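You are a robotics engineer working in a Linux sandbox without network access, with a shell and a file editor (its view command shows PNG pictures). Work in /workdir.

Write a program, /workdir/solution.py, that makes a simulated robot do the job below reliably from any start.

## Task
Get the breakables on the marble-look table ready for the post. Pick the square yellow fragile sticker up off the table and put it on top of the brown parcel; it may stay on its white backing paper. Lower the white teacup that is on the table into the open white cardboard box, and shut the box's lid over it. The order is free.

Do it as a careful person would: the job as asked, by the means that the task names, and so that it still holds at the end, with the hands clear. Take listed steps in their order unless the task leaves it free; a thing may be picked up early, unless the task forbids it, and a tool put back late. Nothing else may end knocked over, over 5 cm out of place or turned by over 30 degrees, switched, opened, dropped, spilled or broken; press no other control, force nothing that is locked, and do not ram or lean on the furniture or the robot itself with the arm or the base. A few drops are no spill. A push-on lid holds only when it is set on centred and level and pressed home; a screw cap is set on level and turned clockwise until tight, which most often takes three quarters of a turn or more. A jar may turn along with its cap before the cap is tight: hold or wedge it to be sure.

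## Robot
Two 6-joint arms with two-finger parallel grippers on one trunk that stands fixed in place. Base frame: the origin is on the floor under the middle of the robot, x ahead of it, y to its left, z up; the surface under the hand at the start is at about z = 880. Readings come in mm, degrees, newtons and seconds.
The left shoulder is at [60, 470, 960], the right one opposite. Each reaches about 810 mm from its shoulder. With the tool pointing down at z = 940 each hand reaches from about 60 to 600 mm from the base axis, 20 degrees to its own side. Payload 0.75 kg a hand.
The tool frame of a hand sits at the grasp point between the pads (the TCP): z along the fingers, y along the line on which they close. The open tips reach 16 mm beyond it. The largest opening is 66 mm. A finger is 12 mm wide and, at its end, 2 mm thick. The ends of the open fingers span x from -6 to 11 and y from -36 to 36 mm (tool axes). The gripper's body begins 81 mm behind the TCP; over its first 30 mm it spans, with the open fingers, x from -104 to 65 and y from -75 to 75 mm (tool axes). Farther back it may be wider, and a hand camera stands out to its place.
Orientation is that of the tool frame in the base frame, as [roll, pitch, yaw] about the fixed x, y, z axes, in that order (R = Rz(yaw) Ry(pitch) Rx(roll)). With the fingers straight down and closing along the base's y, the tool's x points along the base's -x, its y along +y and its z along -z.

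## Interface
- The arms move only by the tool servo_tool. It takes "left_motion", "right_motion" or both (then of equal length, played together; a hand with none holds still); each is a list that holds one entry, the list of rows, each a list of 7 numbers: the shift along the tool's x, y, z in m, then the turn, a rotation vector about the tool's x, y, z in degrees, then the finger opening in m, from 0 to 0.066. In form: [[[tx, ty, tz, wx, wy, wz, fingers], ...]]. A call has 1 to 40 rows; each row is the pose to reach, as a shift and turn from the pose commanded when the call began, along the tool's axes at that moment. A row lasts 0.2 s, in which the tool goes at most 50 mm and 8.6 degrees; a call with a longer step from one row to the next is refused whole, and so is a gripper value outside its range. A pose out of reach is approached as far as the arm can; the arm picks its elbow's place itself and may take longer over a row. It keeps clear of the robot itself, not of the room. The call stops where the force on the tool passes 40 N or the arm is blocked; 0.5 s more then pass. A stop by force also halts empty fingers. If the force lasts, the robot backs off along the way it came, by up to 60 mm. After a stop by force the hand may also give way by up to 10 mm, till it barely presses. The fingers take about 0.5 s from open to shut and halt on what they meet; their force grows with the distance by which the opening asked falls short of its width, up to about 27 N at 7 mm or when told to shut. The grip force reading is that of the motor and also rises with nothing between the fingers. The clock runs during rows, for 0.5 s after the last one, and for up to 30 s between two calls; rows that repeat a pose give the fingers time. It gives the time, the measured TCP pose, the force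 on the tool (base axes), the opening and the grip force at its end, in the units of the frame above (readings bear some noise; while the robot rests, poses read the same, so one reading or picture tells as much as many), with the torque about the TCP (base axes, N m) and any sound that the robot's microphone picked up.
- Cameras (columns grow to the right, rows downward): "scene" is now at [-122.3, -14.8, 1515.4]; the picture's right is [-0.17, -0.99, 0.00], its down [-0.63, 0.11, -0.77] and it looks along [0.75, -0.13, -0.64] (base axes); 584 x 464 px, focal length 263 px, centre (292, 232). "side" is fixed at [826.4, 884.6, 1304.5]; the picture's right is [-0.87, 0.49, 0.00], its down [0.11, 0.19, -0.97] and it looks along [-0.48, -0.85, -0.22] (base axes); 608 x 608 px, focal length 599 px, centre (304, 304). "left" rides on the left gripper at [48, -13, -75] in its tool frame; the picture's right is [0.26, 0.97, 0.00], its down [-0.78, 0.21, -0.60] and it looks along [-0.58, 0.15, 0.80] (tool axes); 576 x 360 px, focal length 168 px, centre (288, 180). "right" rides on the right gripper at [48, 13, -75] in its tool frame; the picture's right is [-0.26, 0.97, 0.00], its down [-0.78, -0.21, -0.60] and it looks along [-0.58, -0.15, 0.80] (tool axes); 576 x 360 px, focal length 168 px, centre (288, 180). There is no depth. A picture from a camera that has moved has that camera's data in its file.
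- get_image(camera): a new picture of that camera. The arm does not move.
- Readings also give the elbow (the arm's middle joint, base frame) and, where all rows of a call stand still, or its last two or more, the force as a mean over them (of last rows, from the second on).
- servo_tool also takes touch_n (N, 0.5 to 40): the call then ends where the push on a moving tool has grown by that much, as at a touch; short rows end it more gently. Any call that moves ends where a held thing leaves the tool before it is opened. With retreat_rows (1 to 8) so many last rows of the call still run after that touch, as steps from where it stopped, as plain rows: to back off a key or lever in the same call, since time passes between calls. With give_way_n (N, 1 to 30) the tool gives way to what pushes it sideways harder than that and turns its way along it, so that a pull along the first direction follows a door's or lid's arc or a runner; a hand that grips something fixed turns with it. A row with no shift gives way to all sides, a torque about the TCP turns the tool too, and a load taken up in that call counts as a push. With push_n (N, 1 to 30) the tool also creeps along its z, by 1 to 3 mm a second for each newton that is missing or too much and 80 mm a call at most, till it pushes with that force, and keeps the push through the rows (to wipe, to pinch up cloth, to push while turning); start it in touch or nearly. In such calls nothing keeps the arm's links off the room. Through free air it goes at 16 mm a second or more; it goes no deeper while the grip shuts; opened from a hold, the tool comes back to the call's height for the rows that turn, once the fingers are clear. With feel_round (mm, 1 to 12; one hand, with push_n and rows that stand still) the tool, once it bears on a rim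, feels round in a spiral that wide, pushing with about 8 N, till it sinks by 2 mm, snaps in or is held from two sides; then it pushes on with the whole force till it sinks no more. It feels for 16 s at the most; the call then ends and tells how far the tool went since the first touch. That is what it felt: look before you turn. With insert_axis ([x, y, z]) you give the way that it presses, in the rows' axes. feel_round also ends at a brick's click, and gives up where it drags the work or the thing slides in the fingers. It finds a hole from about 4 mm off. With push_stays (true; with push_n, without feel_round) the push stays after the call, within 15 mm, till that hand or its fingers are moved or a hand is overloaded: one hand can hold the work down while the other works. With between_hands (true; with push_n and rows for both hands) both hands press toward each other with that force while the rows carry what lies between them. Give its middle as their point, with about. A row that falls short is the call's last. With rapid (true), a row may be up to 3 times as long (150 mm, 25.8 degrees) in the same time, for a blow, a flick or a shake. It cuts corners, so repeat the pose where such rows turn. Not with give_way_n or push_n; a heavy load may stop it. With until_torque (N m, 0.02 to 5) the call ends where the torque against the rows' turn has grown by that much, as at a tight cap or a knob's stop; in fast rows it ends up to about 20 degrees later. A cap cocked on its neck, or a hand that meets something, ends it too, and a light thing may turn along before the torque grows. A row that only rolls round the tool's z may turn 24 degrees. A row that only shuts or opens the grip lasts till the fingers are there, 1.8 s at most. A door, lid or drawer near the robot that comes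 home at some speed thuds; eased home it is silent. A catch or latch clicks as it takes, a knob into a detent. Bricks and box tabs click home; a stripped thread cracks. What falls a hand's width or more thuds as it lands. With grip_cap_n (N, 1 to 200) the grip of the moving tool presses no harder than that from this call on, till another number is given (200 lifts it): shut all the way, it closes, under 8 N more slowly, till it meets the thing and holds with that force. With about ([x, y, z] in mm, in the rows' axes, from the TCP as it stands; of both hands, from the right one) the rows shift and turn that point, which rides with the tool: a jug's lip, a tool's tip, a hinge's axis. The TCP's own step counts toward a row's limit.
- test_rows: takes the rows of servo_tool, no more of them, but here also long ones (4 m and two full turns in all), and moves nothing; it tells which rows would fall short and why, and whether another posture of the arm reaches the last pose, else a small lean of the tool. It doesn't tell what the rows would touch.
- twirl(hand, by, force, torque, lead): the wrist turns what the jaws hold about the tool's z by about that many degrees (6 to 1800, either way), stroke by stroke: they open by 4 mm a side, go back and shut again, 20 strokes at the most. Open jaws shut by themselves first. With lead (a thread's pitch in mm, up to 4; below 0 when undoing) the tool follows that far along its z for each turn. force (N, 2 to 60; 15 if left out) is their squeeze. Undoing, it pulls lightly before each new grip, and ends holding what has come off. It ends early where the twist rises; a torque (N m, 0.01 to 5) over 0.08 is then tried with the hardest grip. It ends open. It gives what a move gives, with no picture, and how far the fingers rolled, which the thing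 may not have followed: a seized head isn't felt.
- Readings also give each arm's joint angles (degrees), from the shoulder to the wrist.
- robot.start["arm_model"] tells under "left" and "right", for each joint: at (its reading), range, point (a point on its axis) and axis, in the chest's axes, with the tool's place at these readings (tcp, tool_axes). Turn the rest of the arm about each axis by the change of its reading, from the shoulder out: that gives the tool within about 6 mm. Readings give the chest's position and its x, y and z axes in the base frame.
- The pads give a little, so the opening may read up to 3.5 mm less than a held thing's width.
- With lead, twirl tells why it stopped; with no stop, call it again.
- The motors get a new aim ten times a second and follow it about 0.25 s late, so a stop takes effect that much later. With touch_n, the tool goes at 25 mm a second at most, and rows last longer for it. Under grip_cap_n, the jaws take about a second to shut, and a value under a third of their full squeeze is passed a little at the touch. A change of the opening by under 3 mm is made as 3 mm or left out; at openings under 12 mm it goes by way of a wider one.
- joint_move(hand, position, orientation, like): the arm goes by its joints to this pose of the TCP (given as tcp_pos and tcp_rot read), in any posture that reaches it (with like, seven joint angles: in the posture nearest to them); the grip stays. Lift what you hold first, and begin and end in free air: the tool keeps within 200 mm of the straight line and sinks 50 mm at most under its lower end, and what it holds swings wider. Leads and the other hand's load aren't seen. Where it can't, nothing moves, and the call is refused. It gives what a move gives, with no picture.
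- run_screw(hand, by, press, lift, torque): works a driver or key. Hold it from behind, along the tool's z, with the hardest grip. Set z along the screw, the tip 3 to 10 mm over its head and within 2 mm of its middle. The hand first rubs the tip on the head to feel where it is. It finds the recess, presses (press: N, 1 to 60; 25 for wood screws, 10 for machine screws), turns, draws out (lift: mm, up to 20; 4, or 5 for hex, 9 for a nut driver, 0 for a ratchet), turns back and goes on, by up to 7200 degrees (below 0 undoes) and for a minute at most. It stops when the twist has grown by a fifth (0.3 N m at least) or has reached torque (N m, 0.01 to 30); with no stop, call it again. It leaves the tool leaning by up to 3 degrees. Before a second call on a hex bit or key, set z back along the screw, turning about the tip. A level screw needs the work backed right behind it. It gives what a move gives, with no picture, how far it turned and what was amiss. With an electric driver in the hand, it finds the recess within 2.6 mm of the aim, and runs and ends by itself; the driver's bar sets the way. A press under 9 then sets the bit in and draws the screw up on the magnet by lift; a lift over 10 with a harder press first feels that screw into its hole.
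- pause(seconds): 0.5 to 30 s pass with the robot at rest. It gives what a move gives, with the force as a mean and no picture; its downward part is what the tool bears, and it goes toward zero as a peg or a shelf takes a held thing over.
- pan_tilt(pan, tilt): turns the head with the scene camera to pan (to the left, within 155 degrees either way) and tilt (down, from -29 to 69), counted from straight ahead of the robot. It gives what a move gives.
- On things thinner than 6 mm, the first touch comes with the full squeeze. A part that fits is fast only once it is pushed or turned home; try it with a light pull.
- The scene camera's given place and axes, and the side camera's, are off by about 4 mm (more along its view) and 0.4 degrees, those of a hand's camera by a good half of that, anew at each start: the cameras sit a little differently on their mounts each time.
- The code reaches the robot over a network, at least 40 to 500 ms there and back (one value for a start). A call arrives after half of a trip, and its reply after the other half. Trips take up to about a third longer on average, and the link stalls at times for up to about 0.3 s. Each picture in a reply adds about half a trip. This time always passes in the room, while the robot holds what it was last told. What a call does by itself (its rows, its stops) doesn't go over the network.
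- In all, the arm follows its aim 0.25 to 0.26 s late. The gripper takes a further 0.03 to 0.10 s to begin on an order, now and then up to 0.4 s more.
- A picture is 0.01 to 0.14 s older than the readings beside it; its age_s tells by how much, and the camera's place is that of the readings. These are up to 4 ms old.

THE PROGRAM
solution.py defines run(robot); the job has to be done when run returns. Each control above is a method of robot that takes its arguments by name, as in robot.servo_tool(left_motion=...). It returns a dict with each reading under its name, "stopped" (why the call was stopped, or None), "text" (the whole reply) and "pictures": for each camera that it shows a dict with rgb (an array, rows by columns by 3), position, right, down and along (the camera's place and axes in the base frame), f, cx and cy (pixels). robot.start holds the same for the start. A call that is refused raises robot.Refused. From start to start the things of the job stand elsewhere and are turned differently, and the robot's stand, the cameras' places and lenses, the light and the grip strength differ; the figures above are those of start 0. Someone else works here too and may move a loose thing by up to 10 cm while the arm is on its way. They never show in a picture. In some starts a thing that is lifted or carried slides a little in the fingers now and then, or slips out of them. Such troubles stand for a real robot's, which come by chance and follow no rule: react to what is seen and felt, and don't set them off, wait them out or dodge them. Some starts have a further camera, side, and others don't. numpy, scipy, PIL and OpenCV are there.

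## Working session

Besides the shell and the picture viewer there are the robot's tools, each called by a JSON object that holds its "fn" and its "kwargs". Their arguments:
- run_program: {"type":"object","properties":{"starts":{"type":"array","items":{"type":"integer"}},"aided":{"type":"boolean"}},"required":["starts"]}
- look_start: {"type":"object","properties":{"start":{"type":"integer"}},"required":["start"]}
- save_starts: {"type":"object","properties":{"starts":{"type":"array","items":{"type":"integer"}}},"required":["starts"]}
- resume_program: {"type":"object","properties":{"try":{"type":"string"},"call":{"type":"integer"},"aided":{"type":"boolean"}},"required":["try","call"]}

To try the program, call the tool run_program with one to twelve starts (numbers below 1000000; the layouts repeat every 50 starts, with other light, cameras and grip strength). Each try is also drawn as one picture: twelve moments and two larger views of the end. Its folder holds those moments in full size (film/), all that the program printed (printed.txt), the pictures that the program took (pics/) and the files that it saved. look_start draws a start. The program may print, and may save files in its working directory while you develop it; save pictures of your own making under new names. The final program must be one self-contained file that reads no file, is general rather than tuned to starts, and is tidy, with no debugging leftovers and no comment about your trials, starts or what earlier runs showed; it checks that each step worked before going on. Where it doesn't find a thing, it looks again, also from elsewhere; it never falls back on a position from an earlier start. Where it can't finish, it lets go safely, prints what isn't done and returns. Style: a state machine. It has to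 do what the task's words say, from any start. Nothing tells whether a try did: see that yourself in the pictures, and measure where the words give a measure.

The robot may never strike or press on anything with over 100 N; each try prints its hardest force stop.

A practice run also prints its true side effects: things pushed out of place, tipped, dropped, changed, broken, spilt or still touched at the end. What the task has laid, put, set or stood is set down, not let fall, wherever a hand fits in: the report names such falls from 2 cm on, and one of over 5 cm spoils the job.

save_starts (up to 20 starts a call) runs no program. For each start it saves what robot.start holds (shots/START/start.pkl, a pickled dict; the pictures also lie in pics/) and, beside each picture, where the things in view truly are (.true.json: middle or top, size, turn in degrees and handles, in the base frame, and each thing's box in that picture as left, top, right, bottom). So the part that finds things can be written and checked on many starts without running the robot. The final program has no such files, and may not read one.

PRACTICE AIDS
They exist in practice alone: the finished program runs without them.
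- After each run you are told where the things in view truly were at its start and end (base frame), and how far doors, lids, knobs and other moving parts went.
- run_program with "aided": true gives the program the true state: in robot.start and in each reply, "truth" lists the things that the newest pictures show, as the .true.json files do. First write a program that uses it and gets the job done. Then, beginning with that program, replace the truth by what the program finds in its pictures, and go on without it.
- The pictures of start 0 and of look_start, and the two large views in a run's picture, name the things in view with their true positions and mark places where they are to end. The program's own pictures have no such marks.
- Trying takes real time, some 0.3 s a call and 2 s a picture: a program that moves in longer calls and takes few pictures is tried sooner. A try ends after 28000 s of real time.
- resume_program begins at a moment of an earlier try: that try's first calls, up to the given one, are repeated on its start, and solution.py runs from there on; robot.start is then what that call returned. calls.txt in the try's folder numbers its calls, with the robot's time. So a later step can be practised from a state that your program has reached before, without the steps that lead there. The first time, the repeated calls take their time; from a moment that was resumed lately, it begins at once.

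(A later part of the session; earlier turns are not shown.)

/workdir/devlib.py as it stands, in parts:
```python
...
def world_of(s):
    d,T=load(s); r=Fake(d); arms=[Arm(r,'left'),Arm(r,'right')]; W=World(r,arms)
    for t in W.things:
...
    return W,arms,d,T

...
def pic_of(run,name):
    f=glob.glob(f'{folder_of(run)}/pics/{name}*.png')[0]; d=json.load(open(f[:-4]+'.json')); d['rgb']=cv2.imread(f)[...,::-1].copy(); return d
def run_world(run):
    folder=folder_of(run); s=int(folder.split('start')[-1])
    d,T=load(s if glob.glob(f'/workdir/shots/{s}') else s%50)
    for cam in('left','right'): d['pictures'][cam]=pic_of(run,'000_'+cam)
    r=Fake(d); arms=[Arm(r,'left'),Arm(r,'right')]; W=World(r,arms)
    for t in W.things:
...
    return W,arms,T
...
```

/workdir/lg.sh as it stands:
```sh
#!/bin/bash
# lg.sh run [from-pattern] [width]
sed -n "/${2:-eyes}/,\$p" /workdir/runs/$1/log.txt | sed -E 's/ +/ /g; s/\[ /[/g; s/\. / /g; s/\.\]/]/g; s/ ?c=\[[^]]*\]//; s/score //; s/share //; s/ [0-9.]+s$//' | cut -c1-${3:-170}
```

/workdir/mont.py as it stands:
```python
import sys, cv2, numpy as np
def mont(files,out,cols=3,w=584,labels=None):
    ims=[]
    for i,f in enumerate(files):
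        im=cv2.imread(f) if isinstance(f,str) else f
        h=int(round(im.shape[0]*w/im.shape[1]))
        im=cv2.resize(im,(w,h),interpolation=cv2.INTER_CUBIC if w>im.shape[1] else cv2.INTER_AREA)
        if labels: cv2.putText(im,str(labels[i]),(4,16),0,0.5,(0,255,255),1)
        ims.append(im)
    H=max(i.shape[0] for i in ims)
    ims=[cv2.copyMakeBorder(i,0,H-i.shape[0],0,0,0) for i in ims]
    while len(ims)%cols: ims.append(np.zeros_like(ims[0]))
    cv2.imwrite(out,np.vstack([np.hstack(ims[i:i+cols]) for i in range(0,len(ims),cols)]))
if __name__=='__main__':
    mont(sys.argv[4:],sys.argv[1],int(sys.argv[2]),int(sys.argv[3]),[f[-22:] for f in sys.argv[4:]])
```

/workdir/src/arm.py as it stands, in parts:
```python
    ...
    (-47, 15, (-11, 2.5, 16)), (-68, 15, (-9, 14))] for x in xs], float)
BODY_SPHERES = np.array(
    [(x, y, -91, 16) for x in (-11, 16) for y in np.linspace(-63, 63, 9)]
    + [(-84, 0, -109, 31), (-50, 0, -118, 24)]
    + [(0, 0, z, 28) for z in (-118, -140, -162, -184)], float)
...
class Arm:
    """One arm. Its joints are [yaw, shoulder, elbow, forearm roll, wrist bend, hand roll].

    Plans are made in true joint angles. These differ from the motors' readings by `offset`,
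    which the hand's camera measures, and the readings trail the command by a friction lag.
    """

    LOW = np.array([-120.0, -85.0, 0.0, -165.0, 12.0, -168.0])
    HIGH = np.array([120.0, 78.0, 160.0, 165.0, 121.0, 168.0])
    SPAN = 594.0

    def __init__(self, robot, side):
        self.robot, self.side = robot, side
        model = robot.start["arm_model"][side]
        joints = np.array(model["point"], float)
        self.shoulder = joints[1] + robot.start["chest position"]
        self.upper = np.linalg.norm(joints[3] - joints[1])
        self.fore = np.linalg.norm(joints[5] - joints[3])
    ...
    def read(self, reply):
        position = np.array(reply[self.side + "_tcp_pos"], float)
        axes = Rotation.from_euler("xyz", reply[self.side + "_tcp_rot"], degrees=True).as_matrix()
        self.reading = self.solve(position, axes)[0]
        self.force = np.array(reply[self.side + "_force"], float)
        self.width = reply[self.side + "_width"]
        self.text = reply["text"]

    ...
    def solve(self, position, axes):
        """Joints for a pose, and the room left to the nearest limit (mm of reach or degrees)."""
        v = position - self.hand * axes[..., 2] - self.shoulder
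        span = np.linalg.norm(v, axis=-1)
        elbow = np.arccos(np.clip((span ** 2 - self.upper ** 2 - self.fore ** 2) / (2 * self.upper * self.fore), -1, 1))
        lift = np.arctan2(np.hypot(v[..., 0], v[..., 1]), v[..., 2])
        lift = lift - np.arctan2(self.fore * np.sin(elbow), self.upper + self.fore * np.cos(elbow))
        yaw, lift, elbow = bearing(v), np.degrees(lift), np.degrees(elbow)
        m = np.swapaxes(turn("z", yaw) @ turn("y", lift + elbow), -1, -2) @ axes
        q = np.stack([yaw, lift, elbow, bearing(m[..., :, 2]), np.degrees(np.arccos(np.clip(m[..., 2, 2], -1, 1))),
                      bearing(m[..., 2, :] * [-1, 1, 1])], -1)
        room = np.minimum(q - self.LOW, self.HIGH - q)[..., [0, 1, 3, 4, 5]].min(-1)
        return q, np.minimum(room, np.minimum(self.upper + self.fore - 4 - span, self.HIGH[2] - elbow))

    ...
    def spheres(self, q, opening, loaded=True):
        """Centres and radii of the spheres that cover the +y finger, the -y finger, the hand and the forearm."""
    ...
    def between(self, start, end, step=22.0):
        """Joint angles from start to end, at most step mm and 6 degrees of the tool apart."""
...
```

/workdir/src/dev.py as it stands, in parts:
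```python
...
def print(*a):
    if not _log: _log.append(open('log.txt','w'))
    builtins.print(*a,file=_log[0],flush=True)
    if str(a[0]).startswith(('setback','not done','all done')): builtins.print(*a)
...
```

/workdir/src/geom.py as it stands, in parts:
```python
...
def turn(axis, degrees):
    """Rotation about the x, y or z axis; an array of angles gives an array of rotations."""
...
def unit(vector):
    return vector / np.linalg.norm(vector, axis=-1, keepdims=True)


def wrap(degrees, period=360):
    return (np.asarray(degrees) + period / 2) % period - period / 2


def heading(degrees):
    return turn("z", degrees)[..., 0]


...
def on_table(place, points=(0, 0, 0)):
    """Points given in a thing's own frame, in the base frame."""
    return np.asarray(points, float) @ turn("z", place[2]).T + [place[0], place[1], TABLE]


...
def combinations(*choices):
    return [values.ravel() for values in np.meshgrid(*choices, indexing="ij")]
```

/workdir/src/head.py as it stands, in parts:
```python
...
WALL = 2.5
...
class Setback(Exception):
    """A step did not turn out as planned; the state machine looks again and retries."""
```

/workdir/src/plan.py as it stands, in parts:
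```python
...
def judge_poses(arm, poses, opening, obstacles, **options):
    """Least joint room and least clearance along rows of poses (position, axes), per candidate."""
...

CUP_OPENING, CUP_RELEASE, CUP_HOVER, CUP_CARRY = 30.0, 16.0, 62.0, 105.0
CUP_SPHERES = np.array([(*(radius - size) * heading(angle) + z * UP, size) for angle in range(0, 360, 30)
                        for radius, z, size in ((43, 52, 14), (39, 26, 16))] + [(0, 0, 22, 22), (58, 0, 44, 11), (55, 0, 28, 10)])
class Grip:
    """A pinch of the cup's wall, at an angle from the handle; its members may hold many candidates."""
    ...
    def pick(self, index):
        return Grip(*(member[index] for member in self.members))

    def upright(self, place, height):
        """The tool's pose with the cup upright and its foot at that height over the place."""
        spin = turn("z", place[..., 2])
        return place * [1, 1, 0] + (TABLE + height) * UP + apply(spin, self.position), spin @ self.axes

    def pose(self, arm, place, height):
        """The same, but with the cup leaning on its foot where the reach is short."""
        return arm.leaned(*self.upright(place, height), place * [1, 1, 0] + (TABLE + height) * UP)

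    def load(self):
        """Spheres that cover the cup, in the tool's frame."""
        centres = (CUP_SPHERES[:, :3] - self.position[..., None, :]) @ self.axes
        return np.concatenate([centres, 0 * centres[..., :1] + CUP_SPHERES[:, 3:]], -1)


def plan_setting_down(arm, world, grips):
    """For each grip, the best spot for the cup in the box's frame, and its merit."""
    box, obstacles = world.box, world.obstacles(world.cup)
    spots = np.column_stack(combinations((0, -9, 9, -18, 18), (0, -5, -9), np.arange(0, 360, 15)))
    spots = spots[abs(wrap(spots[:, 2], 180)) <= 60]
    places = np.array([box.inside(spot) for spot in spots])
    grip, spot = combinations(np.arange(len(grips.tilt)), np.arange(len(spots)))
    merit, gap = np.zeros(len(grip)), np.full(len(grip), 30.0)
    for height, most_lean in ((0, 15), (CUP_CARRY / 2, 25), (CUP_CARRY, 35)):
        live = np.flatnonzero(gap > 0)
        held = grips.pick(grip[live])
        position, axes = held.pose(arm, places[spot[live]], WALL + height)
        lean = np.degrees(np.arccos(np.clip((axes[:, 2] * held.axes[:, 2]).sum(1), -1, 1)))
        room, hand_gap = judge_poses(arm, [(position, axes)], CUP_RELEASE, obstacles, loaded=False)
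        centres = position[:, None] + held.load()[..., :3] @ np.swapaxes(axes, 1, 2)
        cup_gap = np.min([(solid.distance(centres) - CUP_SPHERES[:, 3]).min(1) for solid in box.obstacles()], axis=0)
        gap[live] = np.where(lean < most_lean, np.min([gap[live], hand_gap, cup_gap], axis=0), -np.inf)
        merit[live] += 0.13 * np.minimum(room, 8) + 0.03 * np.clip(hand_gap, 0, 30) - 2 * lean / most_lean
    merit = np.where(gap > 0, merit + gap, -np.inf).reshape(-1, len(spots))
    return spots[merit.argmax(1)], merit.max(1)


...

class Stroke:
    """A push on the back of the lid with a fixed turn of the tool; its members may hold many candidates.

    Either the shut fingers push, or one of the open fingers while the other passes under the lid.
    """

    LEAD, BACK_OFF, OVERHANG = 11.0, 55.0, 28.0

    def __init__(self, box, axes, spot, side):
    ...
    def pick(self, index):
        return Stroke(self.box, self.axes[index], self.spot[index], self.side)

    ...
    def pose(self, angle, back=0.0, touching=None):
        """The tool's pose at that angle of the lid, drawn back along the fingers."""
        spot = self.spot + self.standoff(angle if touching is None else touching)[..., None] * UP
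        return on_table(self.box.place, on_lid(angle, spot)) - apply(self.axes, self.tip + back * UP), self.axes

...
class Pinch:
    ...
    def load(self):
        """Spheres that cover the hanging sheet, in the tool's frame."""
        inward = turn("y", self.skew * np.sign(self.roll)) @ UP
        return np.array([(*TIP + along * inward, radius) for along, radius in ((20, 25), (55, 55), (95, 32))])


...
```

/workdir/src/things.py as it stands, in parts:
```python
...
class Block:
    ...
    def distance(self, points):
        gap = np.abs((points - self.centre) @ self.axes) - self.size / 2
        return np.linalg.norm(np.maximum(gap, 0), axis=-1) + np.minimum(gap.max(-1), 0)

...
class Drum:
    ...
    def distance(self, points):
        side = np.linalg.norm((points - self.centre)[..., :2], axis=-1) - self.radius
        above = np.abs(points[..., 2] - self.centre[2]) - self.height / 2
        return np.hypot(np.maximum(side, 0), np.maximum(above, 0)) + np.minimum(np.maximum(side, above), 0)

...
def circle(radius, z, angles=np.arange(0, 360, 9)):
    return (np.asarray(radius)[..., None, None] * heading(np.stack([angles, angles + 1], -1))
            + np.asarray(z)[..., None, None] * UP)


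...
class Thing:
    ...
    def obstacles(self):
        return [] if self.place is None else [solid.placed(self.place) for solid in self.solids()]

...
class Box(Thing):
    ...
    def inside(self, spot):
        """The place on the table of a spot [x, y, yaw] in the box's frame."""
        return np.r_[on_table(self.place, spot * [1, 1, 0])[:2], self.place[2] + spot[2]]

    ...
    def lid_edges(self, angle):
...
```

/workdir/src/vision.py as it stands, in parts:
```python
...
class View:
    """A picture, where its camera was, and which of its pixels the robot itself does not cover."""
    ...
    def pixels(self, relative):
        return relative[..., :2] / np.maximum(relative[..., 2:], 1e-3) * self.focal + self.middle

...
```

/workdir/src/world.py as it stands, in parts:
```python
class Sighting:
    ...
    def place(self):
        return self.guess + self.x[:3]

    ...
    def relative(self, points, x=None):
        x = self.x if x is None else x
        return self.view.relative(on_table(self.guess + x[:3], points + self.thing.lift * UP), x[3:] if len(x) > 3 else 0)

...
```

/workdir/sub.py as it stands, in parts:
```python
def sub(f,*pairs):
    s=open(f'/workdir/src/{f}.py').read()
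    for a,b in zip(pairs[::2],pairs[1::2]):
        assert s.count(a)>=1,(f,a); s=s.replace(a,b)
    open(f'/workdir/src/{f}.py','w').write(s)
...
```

```bash
cd /workdir; cat view.py devlib.py; python3 - <<'P'
from PIL import Image
ims=[Image.open(f'runs/022_start24/pics/{n}.png') for n in ('033_side','037_side')]
print(ims[0].size)
W=Image.new('RGB',(ims[0].width*2,ims[0].height))
for i,m in enumerate(ims): W.paste(m,(i*m.width,0))
W.save('tmp.png')
P
```

```text
import sys,glob,cv2,numpy as np,json
from mont import mont
# view.py run cam out cols w [x y z halfsize_mm] [first last]
run,cam,out,cols,w=sys.argv[1:6]; w=int(w); A=[float(a) for a in sys.argv[6:]]
run=glob.glob(f'/workdir/runs/{run}*')[0]
fs=sorted(glob.glob(f'{run}/pics/*_{cam}.png'),key=lambda f:int(f.split('/')[-1].split('_')[0]))[1:]
if len(A) in(2,6): fs=fs[int(A[-2]):int(A[-1])]
ims=[]
for f in fs:
    im=cv2.imread(f); im=(255*(im/255.)**0.7).astype(np.uint8)
    if len(A)>=4:
        d=json.load(open(f[:-4]+'.json')); v=np.array(A[:3])-d['position']; z=v@d['along']; cx=d['cx']+d['f']*(v@d['right'])/z; cy=d['cy']+d['f']*(v@d['down'])/z; k=w/(2*A[3]*d['f']/z)
        im=cv2.warpAffine(im,np.array([[k,0,w/2-k*cx],[0,k,w*.4-k*cy]]),(w,int(w*.8)),flags=cv2.INTER_CUBIC)
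    ims.append(im)
mont(ims,out,int(cols),w,[f.split('/')[-1][:-4] for f in fs]); print(len(fs))
import numpy as np,cv2,time,sys,pickle,glob,json
for f in('head','geom','things','arm','vision','world','plan'): exec(open(f'/workdir/src/{f}.py').read())
np.set_printoptions(precision=1,suppress=True,linewidth=200)
from truthlib import load
from mont import mont
class Fake:
    def __init__(s,d): s.start=d
def arms_of(d):
    r=Fake(d); return [Arm(r,'left'),Arm(r,'right')]
def view_of(d,cam,arms):
    h={a.side:a for a in arms}.get(cam); v=View(d['pictures'][cam],h)
    for a in arms: v.cover(*a.spheres(a.joints,a.width))
    return v
def draw(pic,sights,c=None,half=200,w=480,free=None):
    v=sights[0].view; c=on_table(sights[0].place,(0,0,50)) if c is None else c
    rel=v.relative(c); uv=v.pixels(rel); k=w/(2*half*v.focal/rel[2]); M=np.array([[k,0,w/2-k*uv[0]],[0,k,w/2-k*uv[1]]])
    im=cv2.warpAffine(pic['rgb'][...,::-1],M,(w,w),flags=cv2.INTER_CUBIC); im=np.clip(255*(im/np.percentile(im,99.5))**.8,0,255).astype(np.uint8)
    fr=cv2.warpAffine(v.free,M,(w,w))<.5; im[fr]=im[fr]*.7+[60,0,0]
    for s,col in zip(sights,[(0,0,255),(0,200,0),(255,0,255),(0,255,255),(255,255,0)]):
        e,_=s.visible(s.thing.edges)
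        for u in (v.pixels(s.relative(e[:,0]))-uv)*k+w/2: cv2.circle(im,tuple(u.round().astype(int)),1,col,-1)
    return im
KINDS={'box':Box,'cup':Cup,'parcel':Parcel,'sticker':Sticker,'tape':Tape}

def world_of(s):
    d,T=load(s); r=Fake(d); arms=[Arm(r,'left'),Arm(r,'right')]; W=World(r,arms)
    for t in W.things:
        if t.name in T: W.put(t,np.r_[T[t.name],0][:3])
    return W,arms,d,T

def folder_of(run):
    run=run.rstrip('/'); return (glob.glob(f'/workdir/runs/{run}') or glob.glob(f'/workdir/runs/{run}*'))[0]
def pic_of(run,name):
    f=glob.glob(f'{folder_of(run)}/pics/{name}*.png')[0]; d=json.load(open(f[:-4]+'.json')); d['rgb']=cv2.imread(f)[...,::-1].copy(); return d
def run_world(run):
    folder=folder_of(run); s=int(folder.split('start')[-1])
    d,T=load(s if glob.glob(f'/workdir/shots/{s}') else s%50)
    for cam in('left','right'): d['pictures'][cam]=pic_of(run,'000_'+cam)
    r=Fake(d); arms=[Arm(r,'left'),Arm(r,'right')]; W=World(r,arms)
    for t in W.things:
        if t.name in T: W.put(t,np.r_[T[t.name],0][:3])
    return W,arms,T
def hand_view(pic,arm,width=66):
    v=View(pic,arm); arm.reading=v.reading; c,r=arm.spheres(arm.joints,width); v.cover(c,r+1.5); return v
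(608, 608)
```

View /workdir/tmp.png

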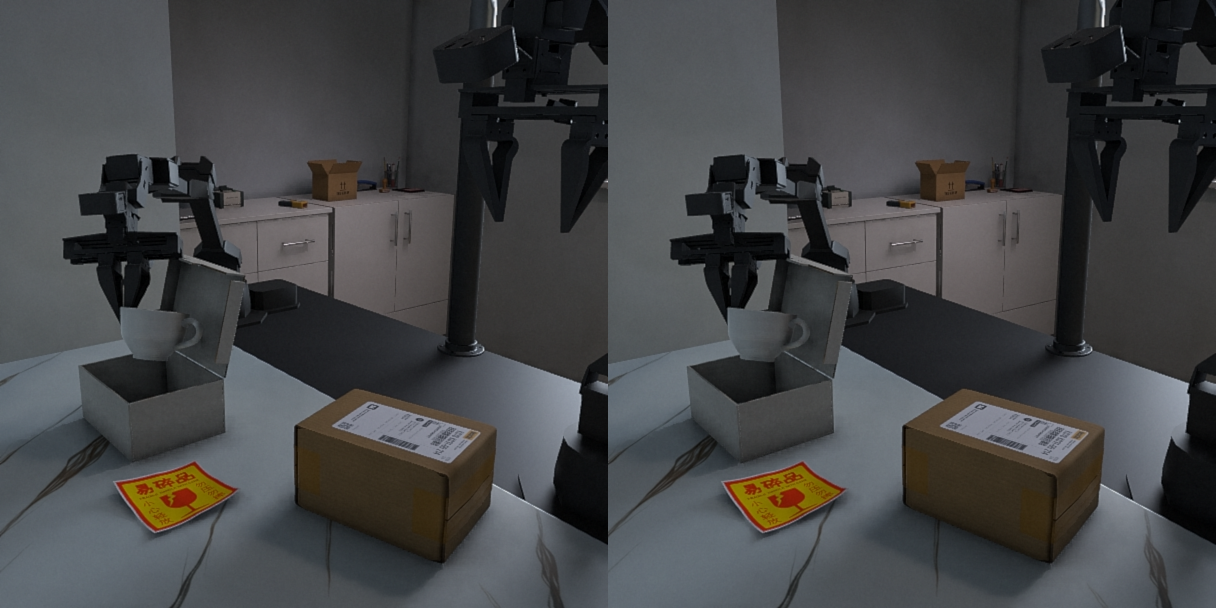

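```bash
cd /workdir; cat > t23.py <<'P'
from devlib import *
W,arms,T=run_world('022_start24'); arm=arms[1]
pic=pic_of('022_start24','037_side'); v=View(pic)
print(open('runs/022_start24/calls.txt').read().split('\n')[34:39].__repr__()[:900])
q=np.array([47,55,22,6,75,-5.]); 
q=arm.solve(np.array([477.8,8.8,1031.5]),arm.pose(q)[1])[0]
c,r=arm.spheres(q,3)
W.box.place=np.array([449,41,92.])
for i,s in enumerate(W.box.obstacles()):
    d=s.distance(c)-r; j=d.argmin(); print(i,'%.1f'%d.min(),j,(c[j]-arm.pose(q)[0])@arm.pose(q)[1])
k=4; cx,cy=160,260
M=np.array([[k,0,450-k*cx],[0,k,450-k*cy]],float)
im=cv2.warpAffine(pic['rgb'][...,::-1],M,(900,900),flags=cv2.INTER_CUBIC); im=(255*(im/255)**.5).astype(np.uint8); im2=im.copy()
rel=v.relative(c); uv=v.pixels(rel)*k+M[:,2]
for u,rr,z in zip(uv,r,rel[:,2]): cv2.circle(im2,tuple(u.astype(int)),int(k*rr*v.focal/z),(0,0,255),1)
e=on_table(W.box.place,W.box.lid_edges(104)[:,0])
for u in v.pixels(v.relative(e))*k+M[:,2]: cv2.circle(im2,tuple(u.astype(int)),2,(0,255,0),-1)
cv2.imwrite('tmp.png',np.hstack([im[:,100:800],im2[:,100:800]]))
P
OMP_NUM_THREADS=1 python3 t23.py
```

```text
['35 68.8 s servo_tool', '36 70.2 s servo_tool', '37 71.4 s servo_tool', '38 74.4 s servo_tool', '39 75.8 s servo_tool']
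0 118.4 0 [-0.   3.5 14. ]
1 72.6 16 [ 5.5 -3.5 14. ]
2 103.9 3 [7. 5. 5.]
3 66.1 16 [ 5.5 -3.5 14. ]
4 34.7 47 [ 16.  63. -91.]
5 8.6 47 [ 16.  63. -91.]
6 11.1 47 [ 16.  63. -91.]
7 101.8 38 [-11.  63. -91.]
8 29.5 54 [ 48.6  12.1 -75.1]
```

View /workdir/tmp.png

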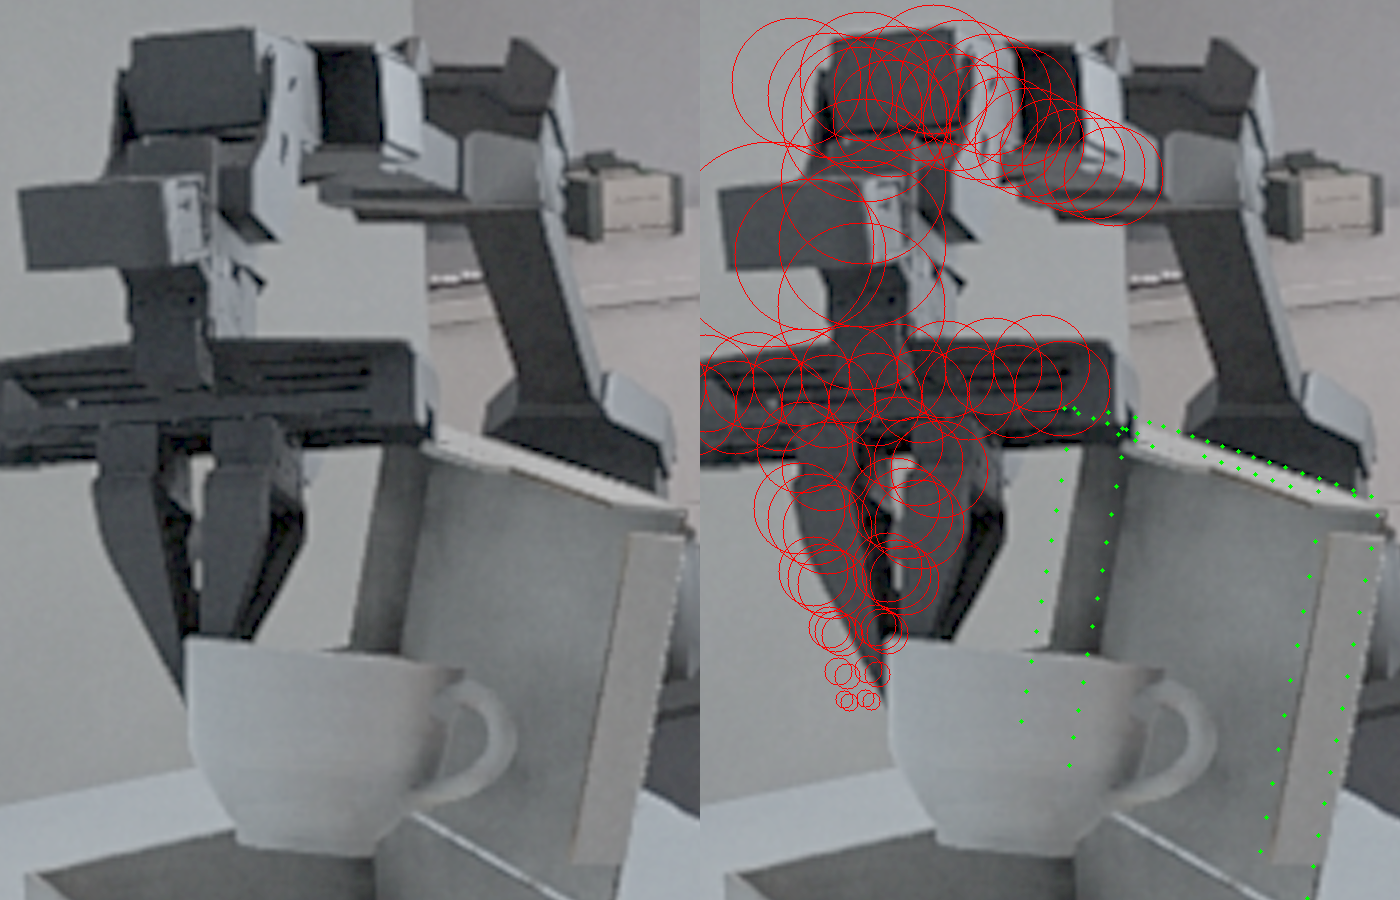

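```bash
cd /workdir
cat > t24.py <<'P'
from devlib import *
import devlib
EX=np.array([(x,y,z,7) for x in(-18,23) for y in(-69,69) for z in (-86,-98)],float)
exec("BODY_SPHERES=np.vstack([BODY_SPHERES,EX])",devlib.__dict__|{} ) if 0 else setattr(devlib,'BODY_SPHERES',np.vstack([BODY_SPHERES,EX]))
def best(arm,W,lid=105,SP=594):
    Arm.SPAN=SP; W.box.lid=lid
    grips=Grip(*combinations(np.arange(60,301,20),(0,-12,12,-24,24,-36,36),(0,180)))
    box, obstacles = W.box, W.obstacles(W.cup)
    spots = np.column_stack(combinations((0, -9, 9, -18, 18), (0, -5, -9), np.arange(0, 360, 15)))
    spots = spots[abs(wrap(spots[:, 2], 180)) <= 60]
    places = np.array([box.inside(spot) for spot in spots])
    grip, spot = combinations(np.arange(len(grips.tilt)), np.arange(len(spots)))
    gap=np.full(len(grip),30.); ln=np.zeros(len(grip))
    for height, most_lean in ((0, 15), (105,35),(52, 25), (78, 30),(26,20),(92,33),(65,28)):
        live = np.flatnonzero(gap > 2)
        if not len(live): return '  --  '
        held = grips.pick(grip[live])
        position, axes = held.pose(arm, places[spot[live]], WALL + height)
        lean = np.degrees(np.arccos(np.clip((axes[:, 2] * held.axes[:, 2]).sum(1), -1, 1)))
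        if height==0: ln[live]=lean
        room, hand_gap = judge_poses(arm, [(position, axes)], CUP_RELEASE, obstacles, loaded=False)
        centres = position[:, None] + held.load()[..., :3] @ np.swapaxes(axes, 1, 2)
        cup_gap = np.min([(solid.distance(centres) - CUP_SPHERES[:, 3]).min(1) for solid in box.obstacles()], axis=0)
        gap[live] = np.where(lean < most_lean, np.min([gap[live], hand_gap, cup_gap], axis=0), -np.inf)
    i=(gap-.2*ln).argmax(); return '%2.0f/%-2.0f'%(gap[i],ln[i])
for s in map(int,sys.argv[1:]):
    W,arms,d,T=world_of(s); L,R=arms
    dr=np.hypot(*(W.box.place-R.shoulder)[:2]); dl=np.hypot(*(W.box.place-L.shoulder)[:2])
    print(s,W.box.place.round(),'cup',W.cup.place[:2].round(),'dR %d dL %d'%(dr,dl),'R',best(R,W),'R585',best(R,W,SP=585),'R115',best(R,W,115,585),'L585',best(L,W,SP=585) if dl<720 else '',flush=True)
P
export OMP_NUM_THREADS=1; (python3 t24.py $(seq 0 19) > a.txt &  python3 t24.py $(seq 20 39) > b.txt; wait); cat a.txt b.txt | sed -E 's/ +/ /g; s/\.//g'
```

```text
0 [ 602 -355 171] cup [ 315 -406] dR 554 dL 987 R 15/0 R585 15/0 R115 16/0 L585 
1 [ 340 -107 136] cup [ 314 -322] dR 458 dL 641 R 15/0 R585 15/0 R115 17/0 L585 14/0 
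2 [ 573 -469 5] cup [ 256 -351] dR 513 dL 1070 R 15/0 R585 15/0 R115 18/2 L585 
3 [ 517 -284 -70] cup [ 335 -221] dR 493 dL 881 R 15/0 R585 15/0 R115 17/0 L585 
4 [ 542 -324 134] cup [ 320 -375] dR 503 dL 928 R 15/0 R585 15/0 R115 17/0 L585 
5 [ 409 -24 -114] cup [ 263 -195] dR 566 dL 604 R 15/0 R585 15/0 R115 17/0 L585 15/0 
6 [ 636 -252 22] cup [ 381 -424] dR 615 dL 923 R 15/4 R585 14/0 R115 16/0 L585 
7 [ 504 -251 165] cup [ 314 -146] dR 495 dL 846 R 15/0 R585 15/0 R115 16/0 L585 
8 [ 547 -227 135] cup [ 374 -326] dR 544 dL 850 R 15/0 R585 15/0 R115 16/0 L585 
9 [ 504 -232 -26] cup [ 277 -372] dR 503 dL 830 R 15/0 R585 15/0 R115 16/0 L585 
10 [ 458 -191 -86] cup [ 278 -416] dR 485 dL 771 R 15/0 R585 15/0 R115 17/0 L585 
11 [ 609 -332 -64] cup [ 314 -361] dR 565 dL 971 R 17/0 R585 15/0 R115 16/0 L585 
12 [514 -44 121] cup [ 270 -274] dR 622 dL 685 R -- R585 -- R115 9/0 L585 4/1 
13 [392 -85 22] cup [ 269 -309] dR 508 dL 646 R 15/0 R585 16/0 R115 17/0 L585 -- 
14 [ 547 -484 3] cup [ 336 -377] dR 487 dL 1071 R 15/0 R585 15/0 R115 16/0 L585 
15 [ 558 -115 78] cup [ 261 -246] dR 611 dL 767 R 8/0 R585 6/3 R115 17/3 L585 
16 [ 499 -266 -10] cup [ 400 -514] dR 484 dL 856 R 15/0 R585 15/0 R115 16/0 L585 
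17 [ 594 -332 -11] cup [ 361 -343] dR 551 dL 963 R 15/0 R585 15/0 R115 17/0 L585 
18 [ 558 -444 29] cup [ 304 -425] dR 498 dL 1041 R 15/0 R585 15/0 R115 16/0 L585 
19 [ 451 -124 -10] cup [ 263 -248] dR 522 dL 711 R 15/0 R585 16/1 R115 17/0 L585 -- 
20 [ 558 -368 -145] cup [ 353 -296] dR 508 dL 974 R 15/0 R585 16/0 R115 16/0 L585 
21 [ 400 -106 -11] cup [ 399 -273] dR 498 dL 668 R 15/0 R585 15/0 R115 17/0 L585 1/1 
22 [ 555 -244 1] cup [ 249 -309] dR 544 dL 868 R 15/0 R585 15/0 R115 16/0 L585 
23 [ 529 -435 -63] cup [ 323 -489] dR 470 dL 1019 R 15/0 R585 15/0 R115 16/0 L585 
24 [449 39 92] cup [ 345 -188] dR 640 dL 580 R 5/8 R585 4/1 R115 11/2 L585 13/0 
25 [ 536 -107 78] cup [ 358 -330] dR 598 dL 747 R 11/0 R585 10/0 R115 17/0 L585 
26 [ 503 -178 63] cup [ 348 -159] dR 530 dL 785 R 15/0 R585 17/4 R115 16/0 L585 
27 [ 504 -273 -27] cup [ 318 -421] dR 485 dL 865 R 15/0 R585 15/0 R115 17/0 L585 
28 [ 531 -338 -174] cup [ 324 -407] dR 489 dL 935 R 15/0 R585 15/0 R115 16/0 L585 
29 [439 -22 80] cup [ 259 -121] dR 586 dL 621 R 15/0 R585 14/3 R115 17/0 L585 4/0 
30 [ 535 -215 106] cup [ 234 -268] dR 539 dL 833 R 15/0 R585 15/0 R115 17/0 L585 
31 [ 533 -456 12] cup [ 332 -472] dR 472 dL 1039 R 15/0 R585 15/0 R115 16/0 L585 
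32 [ 583 -363 89] cup [ 270 -396] dR 533 dL 983 R 15/0 R585 15/0 R115 16/0 L585 
33 [ 456 -211 59] cup [ 274 -381] dR 473 dL 787 R 15/0 R585 15/0 R115 17/0 L585 
34 [ 617 -389 2] cup [ 354 -442] dR 562 dL 1023 R 15/0 R585 15/0 R115 17/0 L585 
35 [ 551 -264 -21] cup [ 380 -428] dR 532 dL 883 R 15/0 R585 15/0 R115 17/0 L585 
36 [ 512 -370 -135] cup [ 309 -393] dR 462 dL 953 R 15/0 R585 15/0 R115 16/0 L585 
37 [ 508 -251 -112] cup [ 294 -378] dR 498 dL 848 R 15/0 R585 15/0 R115 17/0 L585 
38 [ 597 -186 -47] cup [ 264 -131] dR 607 dL 847 R 15/0 R585 15/0 R115 16/0 L585 
39 [ 559 -305 100] cup [ 319 -358] dR 525 dL 921 R 15/0 R585 15/0 R115 16/0 L585 
```

```bash
cd /workdir; python3 - <<'P'
import json,glob
f=sorted(glob.glob('shots/12/pics/*scene*.true.json'))[0]
T=json.load(open(f)); T=T if isinstance(T,list) else T.get('things',T)
for t in T:
    if 'mailer' in t['name']: print(t)
P
./lg.sh 022_start12 "state: lower_cup" 150 | grep -v "sight scene" | sed -n '1,200p' | awk '/state: check_cup/{exit} {print}' | tail -32
```

```text
{'name': 'white mailer box lid', 'centre': [443.0, -88.0, 1033.0], 'handles': [[440.0, -90.0, 1088.0]], 'moves': 'turns', 'axis': [0.52, -0.86, 0.0], 'pivot': [458.0, -78.0, 956.0], 'now': 105.0, 'shut_open': [0.0, 115.0], 'box': [314, 146, 388, 207]}
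 [r t: 56.4] n=1 p=[556.5 -71.9 1056.3] q=[35 52 24 11 73 -16] F=[28.1 19 11.8] w=4.0 ['stops so far: 2, the hardest at 40 N']
 [r t: 57.8] n=42 p=[556.1 -72.1 1067.6] q=[35 51 24 11 72 -16] F=[0.8 0.4 3.1] w=4.0 ['stops so far: 3, the hardest at 40 N', 'stopped in row 3 (righ
setback: the right arm met something on its way
state: recover
 [r t: 58.6] n=1 p=[554.4 -73.5 1057.3] q=[35 51 26 11 72 -17] F=[4.9 3.3 8.2] w=4.0 ['stops so far: 3, the hardest at 40 N']
 [r t: 60.0] n=4 p=[552.1 -74.4 1059.2] q=[35 51 25 11 73 -16] F=[-9.8 -8.4 -12.9] w=4.0 ['stops so far: 3, the hardest at 40 N']
state: lower_cup
 [r t: 60.8] n=1 p=[557.9 -71.5 1048.8] q=[36 52 24 10 72 -16] F=[-27.1 -20.1 -12.3] w=4.0 ['stops so far: 3, the hardest at 40 N']
 [r t: 73.7] n=56 p=[592.3 -260.4 1036.8] q=[9 40 53 43 69 137] F=[4.8 1.4 3.4] w=4.0 ['stops so far: 3, the hardest at 40 N']
 sight right box [521.9 -49.3 121.7] 0.72 0.62 err [8.3 -4.9 0.6] chg [-0 0 -0.1 0.5 -0.3 0.7]
 sight right sticker NONE [500 120 137.4]
state: lower_cup
 [r t: 84.2] n=42 p=[559.2 -71 1070.6] q=[35 52 22 11 73 -16] F=[-15.1 -11.3 -8.2] w=4.0 ['stops so far: 3, the hardest at 40 N']
 sight right box NONE [513.6 -44.4 121.2]
 [r t: 86.8] n=5 p=[556.4 -70.9 1025.1] q=[36 54 25 11 73 -16] F=[0.2 -0.4 2.7] w=4.0 ['stops so far: 3, the hardest at 40 N']
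 [r t: 87.6] n=1 p=[559.3 -69.8 1026.1] q=[36 55 23 10 74 -16] F=[-28.2 -21.5 -12.9] w=4.0 ['stops so far: 3, the hardest at 40 N']
 [r t: 88.4] n=1 p=[559.5 -68.1 1028 ] q=[36 55 23 10 73 -17] F=[9.2 6.6 -1.5] w=4.0 ['stops so far: 3, the hardest at 40 N']
 TRUTH y=170 t=12 | c=[514,-45,917] y=121 t=0 | lid 108.6
 [r t: 89.8] n=3 p=[561.5 -67.4 1017.8] q=[36 56 22 10 73 -16] F=[-30.9 -22.9 -14.7] w=4.0 ['stops so far: 3, the hardest at 40 N']
 [r t: 91.0] n=3 p=[561.8 -67.2 1006.1] q=[36 57 22 10 74 -16] F=[-3.3 -2.4 2.5] w=4.0 ['stops so far: 3, the hardest at 40 N']
 [r t: 92.3] n=3 p=[563.1 -67 991 ] q=[36 58 23 10 73 -16] F=[-25.3 -17.6 -8.7] w=4.0 ['stops so far: 3, the hardest at 40 N']
 [r t: 93.5] n=3 p=[562.3 -65.3 980.9] q=[36 59 23 10 73 -16] F=[-7.8 -6.1 -0.2] w=4.0 ['stops so far: 3, the hardest at 40 N']
 [r t: 94.7] n=3 p=[563.9 -64.8 967.5] q=[36 60 23 10 72 -16] F=[-15.4 -10.9 -3.3] w=4.0 ['stops so far: 3, the hardest at 40 N']
 [r t: 96.0] n=3 p=[565.5 -64.2 960.5] q=[36 61 23 10 72 -16] F=[-15.2 -10.7 -3.1] w=4.0 ['stops so far: 3, the hardest at 40 N']
 [r t: 97.2] n=3 p=[566 -64.3 949.5] q=[36 62 23 10 72 -16] F=[-8.7 -5.9 0.5] w=4.0 ['stops so far: 3, the hardest at 40 N']
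 [r t: 98.4] n=3 p=[565.6 -64.8 940.5] q=[36 63 23 10 72 -16] F=[-21.4 -15.4 -4.6] w=4.0 ['stops so far: 3, the hardest at 40 N']
set down at 3.2281865280773445
 TRUTH y=171 t=6 | c=[514,-45,917] y=121 t=0 | lid 108.6
 [r t: 99.4] n=1 p=[565.4 -64.1 940.7] q=[36 63 23 10 72 -16] F=[-1.3 -0.4 1.3] w=4.0 ['stops so far: 3, the hardest at 40 N']
 [r t: 101.0] n=4 p=[565.6 -63.7 941 ] q=[36 63 23 10 72 -16] F=[-18.8 -14 -4.1] w=16.0 ['stops so far: 3, the hardest at 40 N']
 TRUTH y=170 t=0 | c=[514,-45,917] y=121 t=0 | lid 108.6
 [r t: 104.2] n=12 p=[559 -66.6 1027.2] q=[36 55 23 11 73 -16] F=[29.9 22.3 9.5] w=16.0 ['stops so far: 3, the hardest at 40 N']
```

```bash
cd /workdir; cat > t25.py <<'P'
from devlib import *
# find side pictures taken at the start in which a hand's +x side / y side is close and facing the side camera
out=[]
import re
for f in glob.glob('runs/02[12]_*/pics/*_side.json'):
    n=int(f.split('/')[-1][:3])
    if n==0: continue
    out.append(f)
res=[]
for run in sorted(set(f.split('/')[1] for f in out)):
    L=open(f'runs/{run}/log.txt').read().split('\n'); poses=[]; last=None
    for l in L:
        m=re.match(r'  \[(.) t: .*p=\[([^\]]*)\].*q=\[([^\]]*)\].*w=([0-9.]+)',l)
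        if m: last=(m[1],np.array(m[2].split(),float),np.array(m[3].split(),float),float(m[4]))
        if 'TRUTH' in l: poses.append(last)
    fs=sorted(f for f in out if f.split('/')[1]==run)
    if len(fs)!=len(poses): continue
    W,arms,T=run_world(run)
    for f,(s,p,q,w) in zip(fs,poses):
        arm=arms[s=='r']; d=json.load(open(f)); ax=arm.pose(q)[1]; v=(np.array(d['position'])-p)@ax
        res.append((np.linalg.norm(v),unit(v),f,arm,p,q,w))
ims=[]
for want in ([1,0,0],[.6,.8,0],[.6,-.8,0]):
    dist,u,f,arm,p,q,w=min(res,key=lambda r:r[0]/1000+2*np.linalg.norm(r[1]-want)); print(f,dist,u)
    pic=pic_of(f.split('/')[1],f.split('/')[-1][:-5]); v=View(pic); q=arm.solve(p,arm.pose(q)[1])[0]; c,r=arm.spheres(q,w)
    mid=v.relative(p-85*arm.pose(q)[1][:,2]); cx,cy=v.pixels(mid); k=460/(260*v.focal/mid[2])
    M=np.array([[k,0,230-k*cx],[0,k,230-k*cy]],float)
    im=cv2.warpAffine(pic['rgb'][...,::-1],M,(460,460),flags=cv2.INTER_CUBIC); im=(255*(im/255)**.5).astype(np.uint8)
    rel=v.relative(c); uv=v.pixels(rel)*k+M[:,2]
    for i,(u,rr,z) in enumerate(zip(uv,r,rel[:,2])):
        if i>=48 or i in(30,38,39,47): cv2.circle(im,tuple(u.astype(int)),int(k*rr*v.focal/z),(0,255,0) if rr==17 else (0,0,255),1)
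    ims.append(im)
cv2.imwrite('tmp.png',np.hstack(ims))
P
OMP_NUM_THREADS=1 python3 t25.py
```

```text
runs/022_start38/pics/102_side.json 703.0552965450157 [ 1.   0.  -0.3]
runs/022_start38/pics/072_side.json 809.2360409670345 [0.8 0.6 0.2]
runs/021_start27/pics/032_side.json 1129.862827957447 [ 0.5 -0.9  0.1]
```

View /workdir/tmp.png

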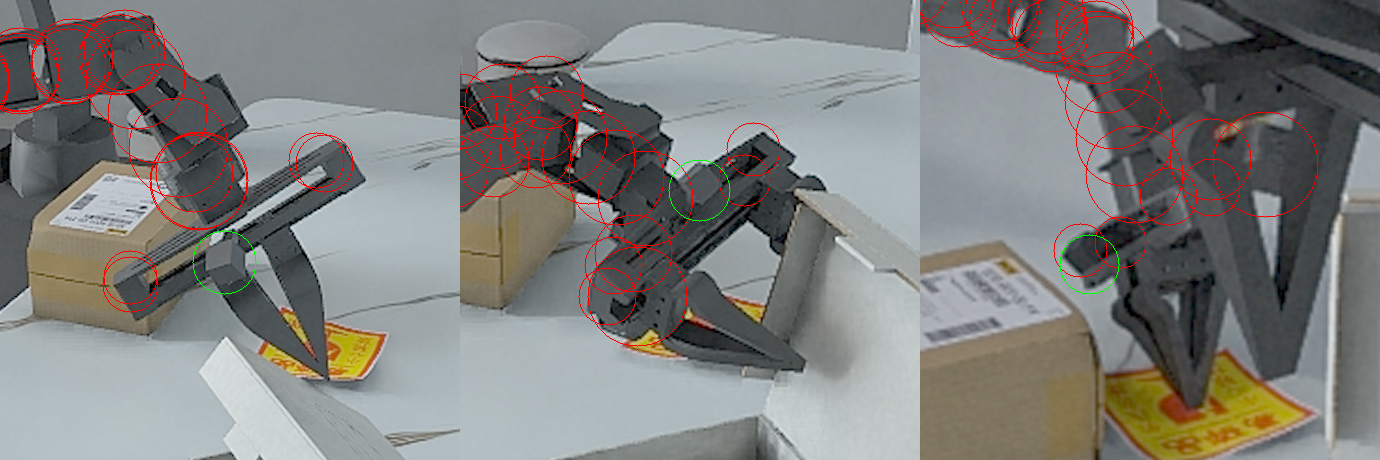

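```bash
cd /workdir; cat sub.py; python3 - <<'P'
from sub import *
sub('src/arm.py',
"""    + [(-84, 0, -109, 31),""","""    + [(x, y, z, 7) for x in (-18, 23) for y in (-69, 69) for z in (-86, -98)]
    + [(-84, 0, -109, 31),""",
"SPAN = 594.0","SPAN = 589.0",
"""        room = np.minimum(q - self.LOW, self.HIGH - q)[..., [0, 1, 3, 4, 5]].min(-1)
        return q, np.minimum(room, np.minimum(self.upper + self.fore - 4 - span, self.HIGH[2] - elbow))""",
"""        return q, np.minimum((q - self.LOW) * [1, 1, 0.5, 1, 1, 1], self.HIGH - q).min(-1)""",
"LOW = np.array([-120.0, -85.0, 0.0,","LOW = np.array([-120.0, -85.0, 13.0,",
"the room left to the nearest limit (mm of reach or degrees)","the room left to the nearest limit")
sub('src/things.py',
"""        return np.r_[on_table(self.place, spot * [1, 1, 0])[:2], self.place[2] + spot[2]]""",
"""        return spot @ turn("z", self.place[2]).T + self.place""")
between('src/plan.py','def plan_setting_down','class Stroke:','''class Descent:
    """A way for the held cup down into the box; its members may hold many candidates.

    It ends at a spot [x, y, yaw] in the box's frame, and swerves away from the lid while the cup is high.
    """

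    def __init__(self, box, grip, spot, swerve):
        self.box, self.grip, self.spot, self.swerve = box, grip, spot, swerve

    def pick(self, index):
        return Descent(self.box, self.grip.pick(index), self.spot[index], self.swerve[index])

    def place(self, height):
        return self.box.inside(self.spot - np.clip((height - 25) / 45, 0, 1) * self.swerve[..., None] * [0, 1, 0])

    def pose(self, arm, height):
        return self.grip.pose(arm, self.place(height), WALL + height)


def plan_descent(arm, world, grips, grip_merit):
    """The best descent with any of these grips and its least gap; None if there is none."""
    spots = np.column_stack(combinations((0, -9, 9, -18, 18), (0, -5, -10), np.arange(0, 360, 15)))
    spots = spots[(abs(wrap(spots[:, 2], 180)) <= 60) & (spots[:, 0] * heading(spots[:, 2])[:, 0] <= 0)]
    grip, spot = combinations(np.arange(len(grip_merit)), np.arange(len(spots)))
    ways = Descent(world.box, grips.pick(grip), spots[spot], np.zeros(len(spot)))
    gap, merit = np.full(len(spot), 30.0), grip_merit[grip]
    for height in (0, 85, 70, 100, 55, 40, 20, CUP_CARRY):
        position, axes = ways.pose(arm, height)
        lean = np.degrees(np.arccos(np.clip((axes[:, 2] * ways.grip.axes[:, 2]).sum(1), -1, 1))) / (15 + 0.22 * height)
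        room, hand_gap = judge_poses(arm, [(position, axes)], CUP_RELEASE, world.obstacles(world.cup), loaded=False)
        centres = position[:, None] + ways.grip.load()[..., :3] @ np.swapaxes(axes, 1, 2)
        cup_gap = np.min([(solid.distance(centres) - CUP_SPHERES[:, 3]).min(1) for solid in world.box.obstacles()], axis=0)
        gap = np.min([gap, hand_gap, cup_gap + 3], axis=0)
        merit = merit + 0.05 * np.minimum(room, 8) + 0.012 * np.clip(hand_gap, 0, 30) - lean * (0.6 if height else 2)
        keep = np.argsort(-gap - merit)[:2500 if height else 12000]
        keep = keep[(gap[keep] > 0) & (lean[keep] < 1)]
        if not len(keep):
            return None, 0
        if not height:
            keep, swerve = combinations(keep, (0.0, 10.0, 20.0))
            ways = Descent(world.box, ways.grip.pick(keep), ways.spot[keep], swerve)
            gap, merit = gap[keep], merit[keep] - 0.05 * swerve
        else:
            ways, gap, merit = ways.pick(keep), gap[keep], merit[keep]
    best = (gap + merit).argmax()
    return ways.pick(best), gap[best]


def plan_cup(arm, world):
    """The best descent with a grip that can take the cup where it stands, and its least gap."""
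    grips = Grip(*combinations(np.arange(60, 301, 20), (0, -12, 12, -24, 24, -36, 36), (0, 180)))
    poses = [grips.upright(world.cup.place, height) for height in (0, CUP_HOVER)]
    room, gap = judge_poses(arm, poses, CUP_OPENING, world.obstacles(world.cup))
    merit = 0.3 * np.minimum(gap, 35) + 0.4 * np.minimum(room, 10) - 0.12 * abs(grips.tilt)
    merit -= 0.008 * abs(arm.solve(*poses[0])[0] - arm.joints).max(1)
    if not (gap > 5).any():
        raise Setback("no room to take the cup")
    return plan_descent(arm, world, grips.pick(gap > 5), merit[gap > 5])


''')
sub('src/plan.py','30.0, 16.0, 62.0, 105.0','30.0, 16.0, 62.0, 120.0')
P
cat > t17.py <<'P'
from devlib import *
for s in map(int,sys.argv[1:]) if sys.argv[1:] else range(40):
    W,arms,d,T=world_of(s); arm=arms[1]; t0=time.time(); o=''
    for W.box.lid in (105,115):
        try:
            w,g=plan_cup(arm,W); o+=f" {np.array(w.grip.members)} {w.spot} sw{w.swerve:.0f} gap {g:.0f};" if w else ' none;'
        except Setback as e: o+=str(e); g=99
        if g>14: break
    print(s,o.replace('  ',' '),'%.0fs'%(time.time()-t0),flush=True)
P
export OMP_NUM_THREADS=1; (python3 t17.py 12 15 8 6 > a.txt &  python3 t17.py 24 25 29 38 > b.txt; wait); cat a.txt b.txt
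```

```text
def sub(f,*pairs):
    s=open(f'/workdir/src/{f}.py').read()
    for a,b in zip(pairs[::2],pairs[1::2]):
        assert s.count(a)>=1,(f,a); s=s.replace(a,b)
    open(f'/workdir/src/{f}.py','w').write(s)
def between(f,a,b,new):
    s=open(f'/workdir/src/{f}.py').read(); i=s.index(a); j=s.index(b,i) if b else len(s)
    open(f'/workdir/src/{f}.py','w').write(s[:i]+new+s[j:])Traceback (most recent call last):
  File "<stdin>", line 2, in <module>
  File "/workdir/sub.py", line 2, in sub
    s=open(f'/workdir/src/{f}.py').read()
      ~~~~^^^^^^^^^^^^^^^^^^^^^^^^
FileNotFoundError: [Errno 2] No such file or directory: '/workdir/src/src/arm.py.py'
Traceback (most recent call last):
  File "/workdir/t17.py", line 6, in <module>
    w,g=plan_cup(arm,W); o+=f" {np.array(w.grip.members)} {w.spot} sw{w.swerve:.0f} gap {g:.0f};" if w else ' none;'
        ^^^^^^^^
NameError: name 'plan_cup' is not defined
Traceback (most recent call last):
  File "/workdir/t17.py", line 6, in <module>
    w,g=plan_cup(arm,W); o+=f" {np.array(w.grip.members)} {w.spot} sw{w.swerve:.0f} gap {g:.0f};" if w else ' none;'
        ^^^^^^^^
NameError: name 'plan_cup' is not defined
```

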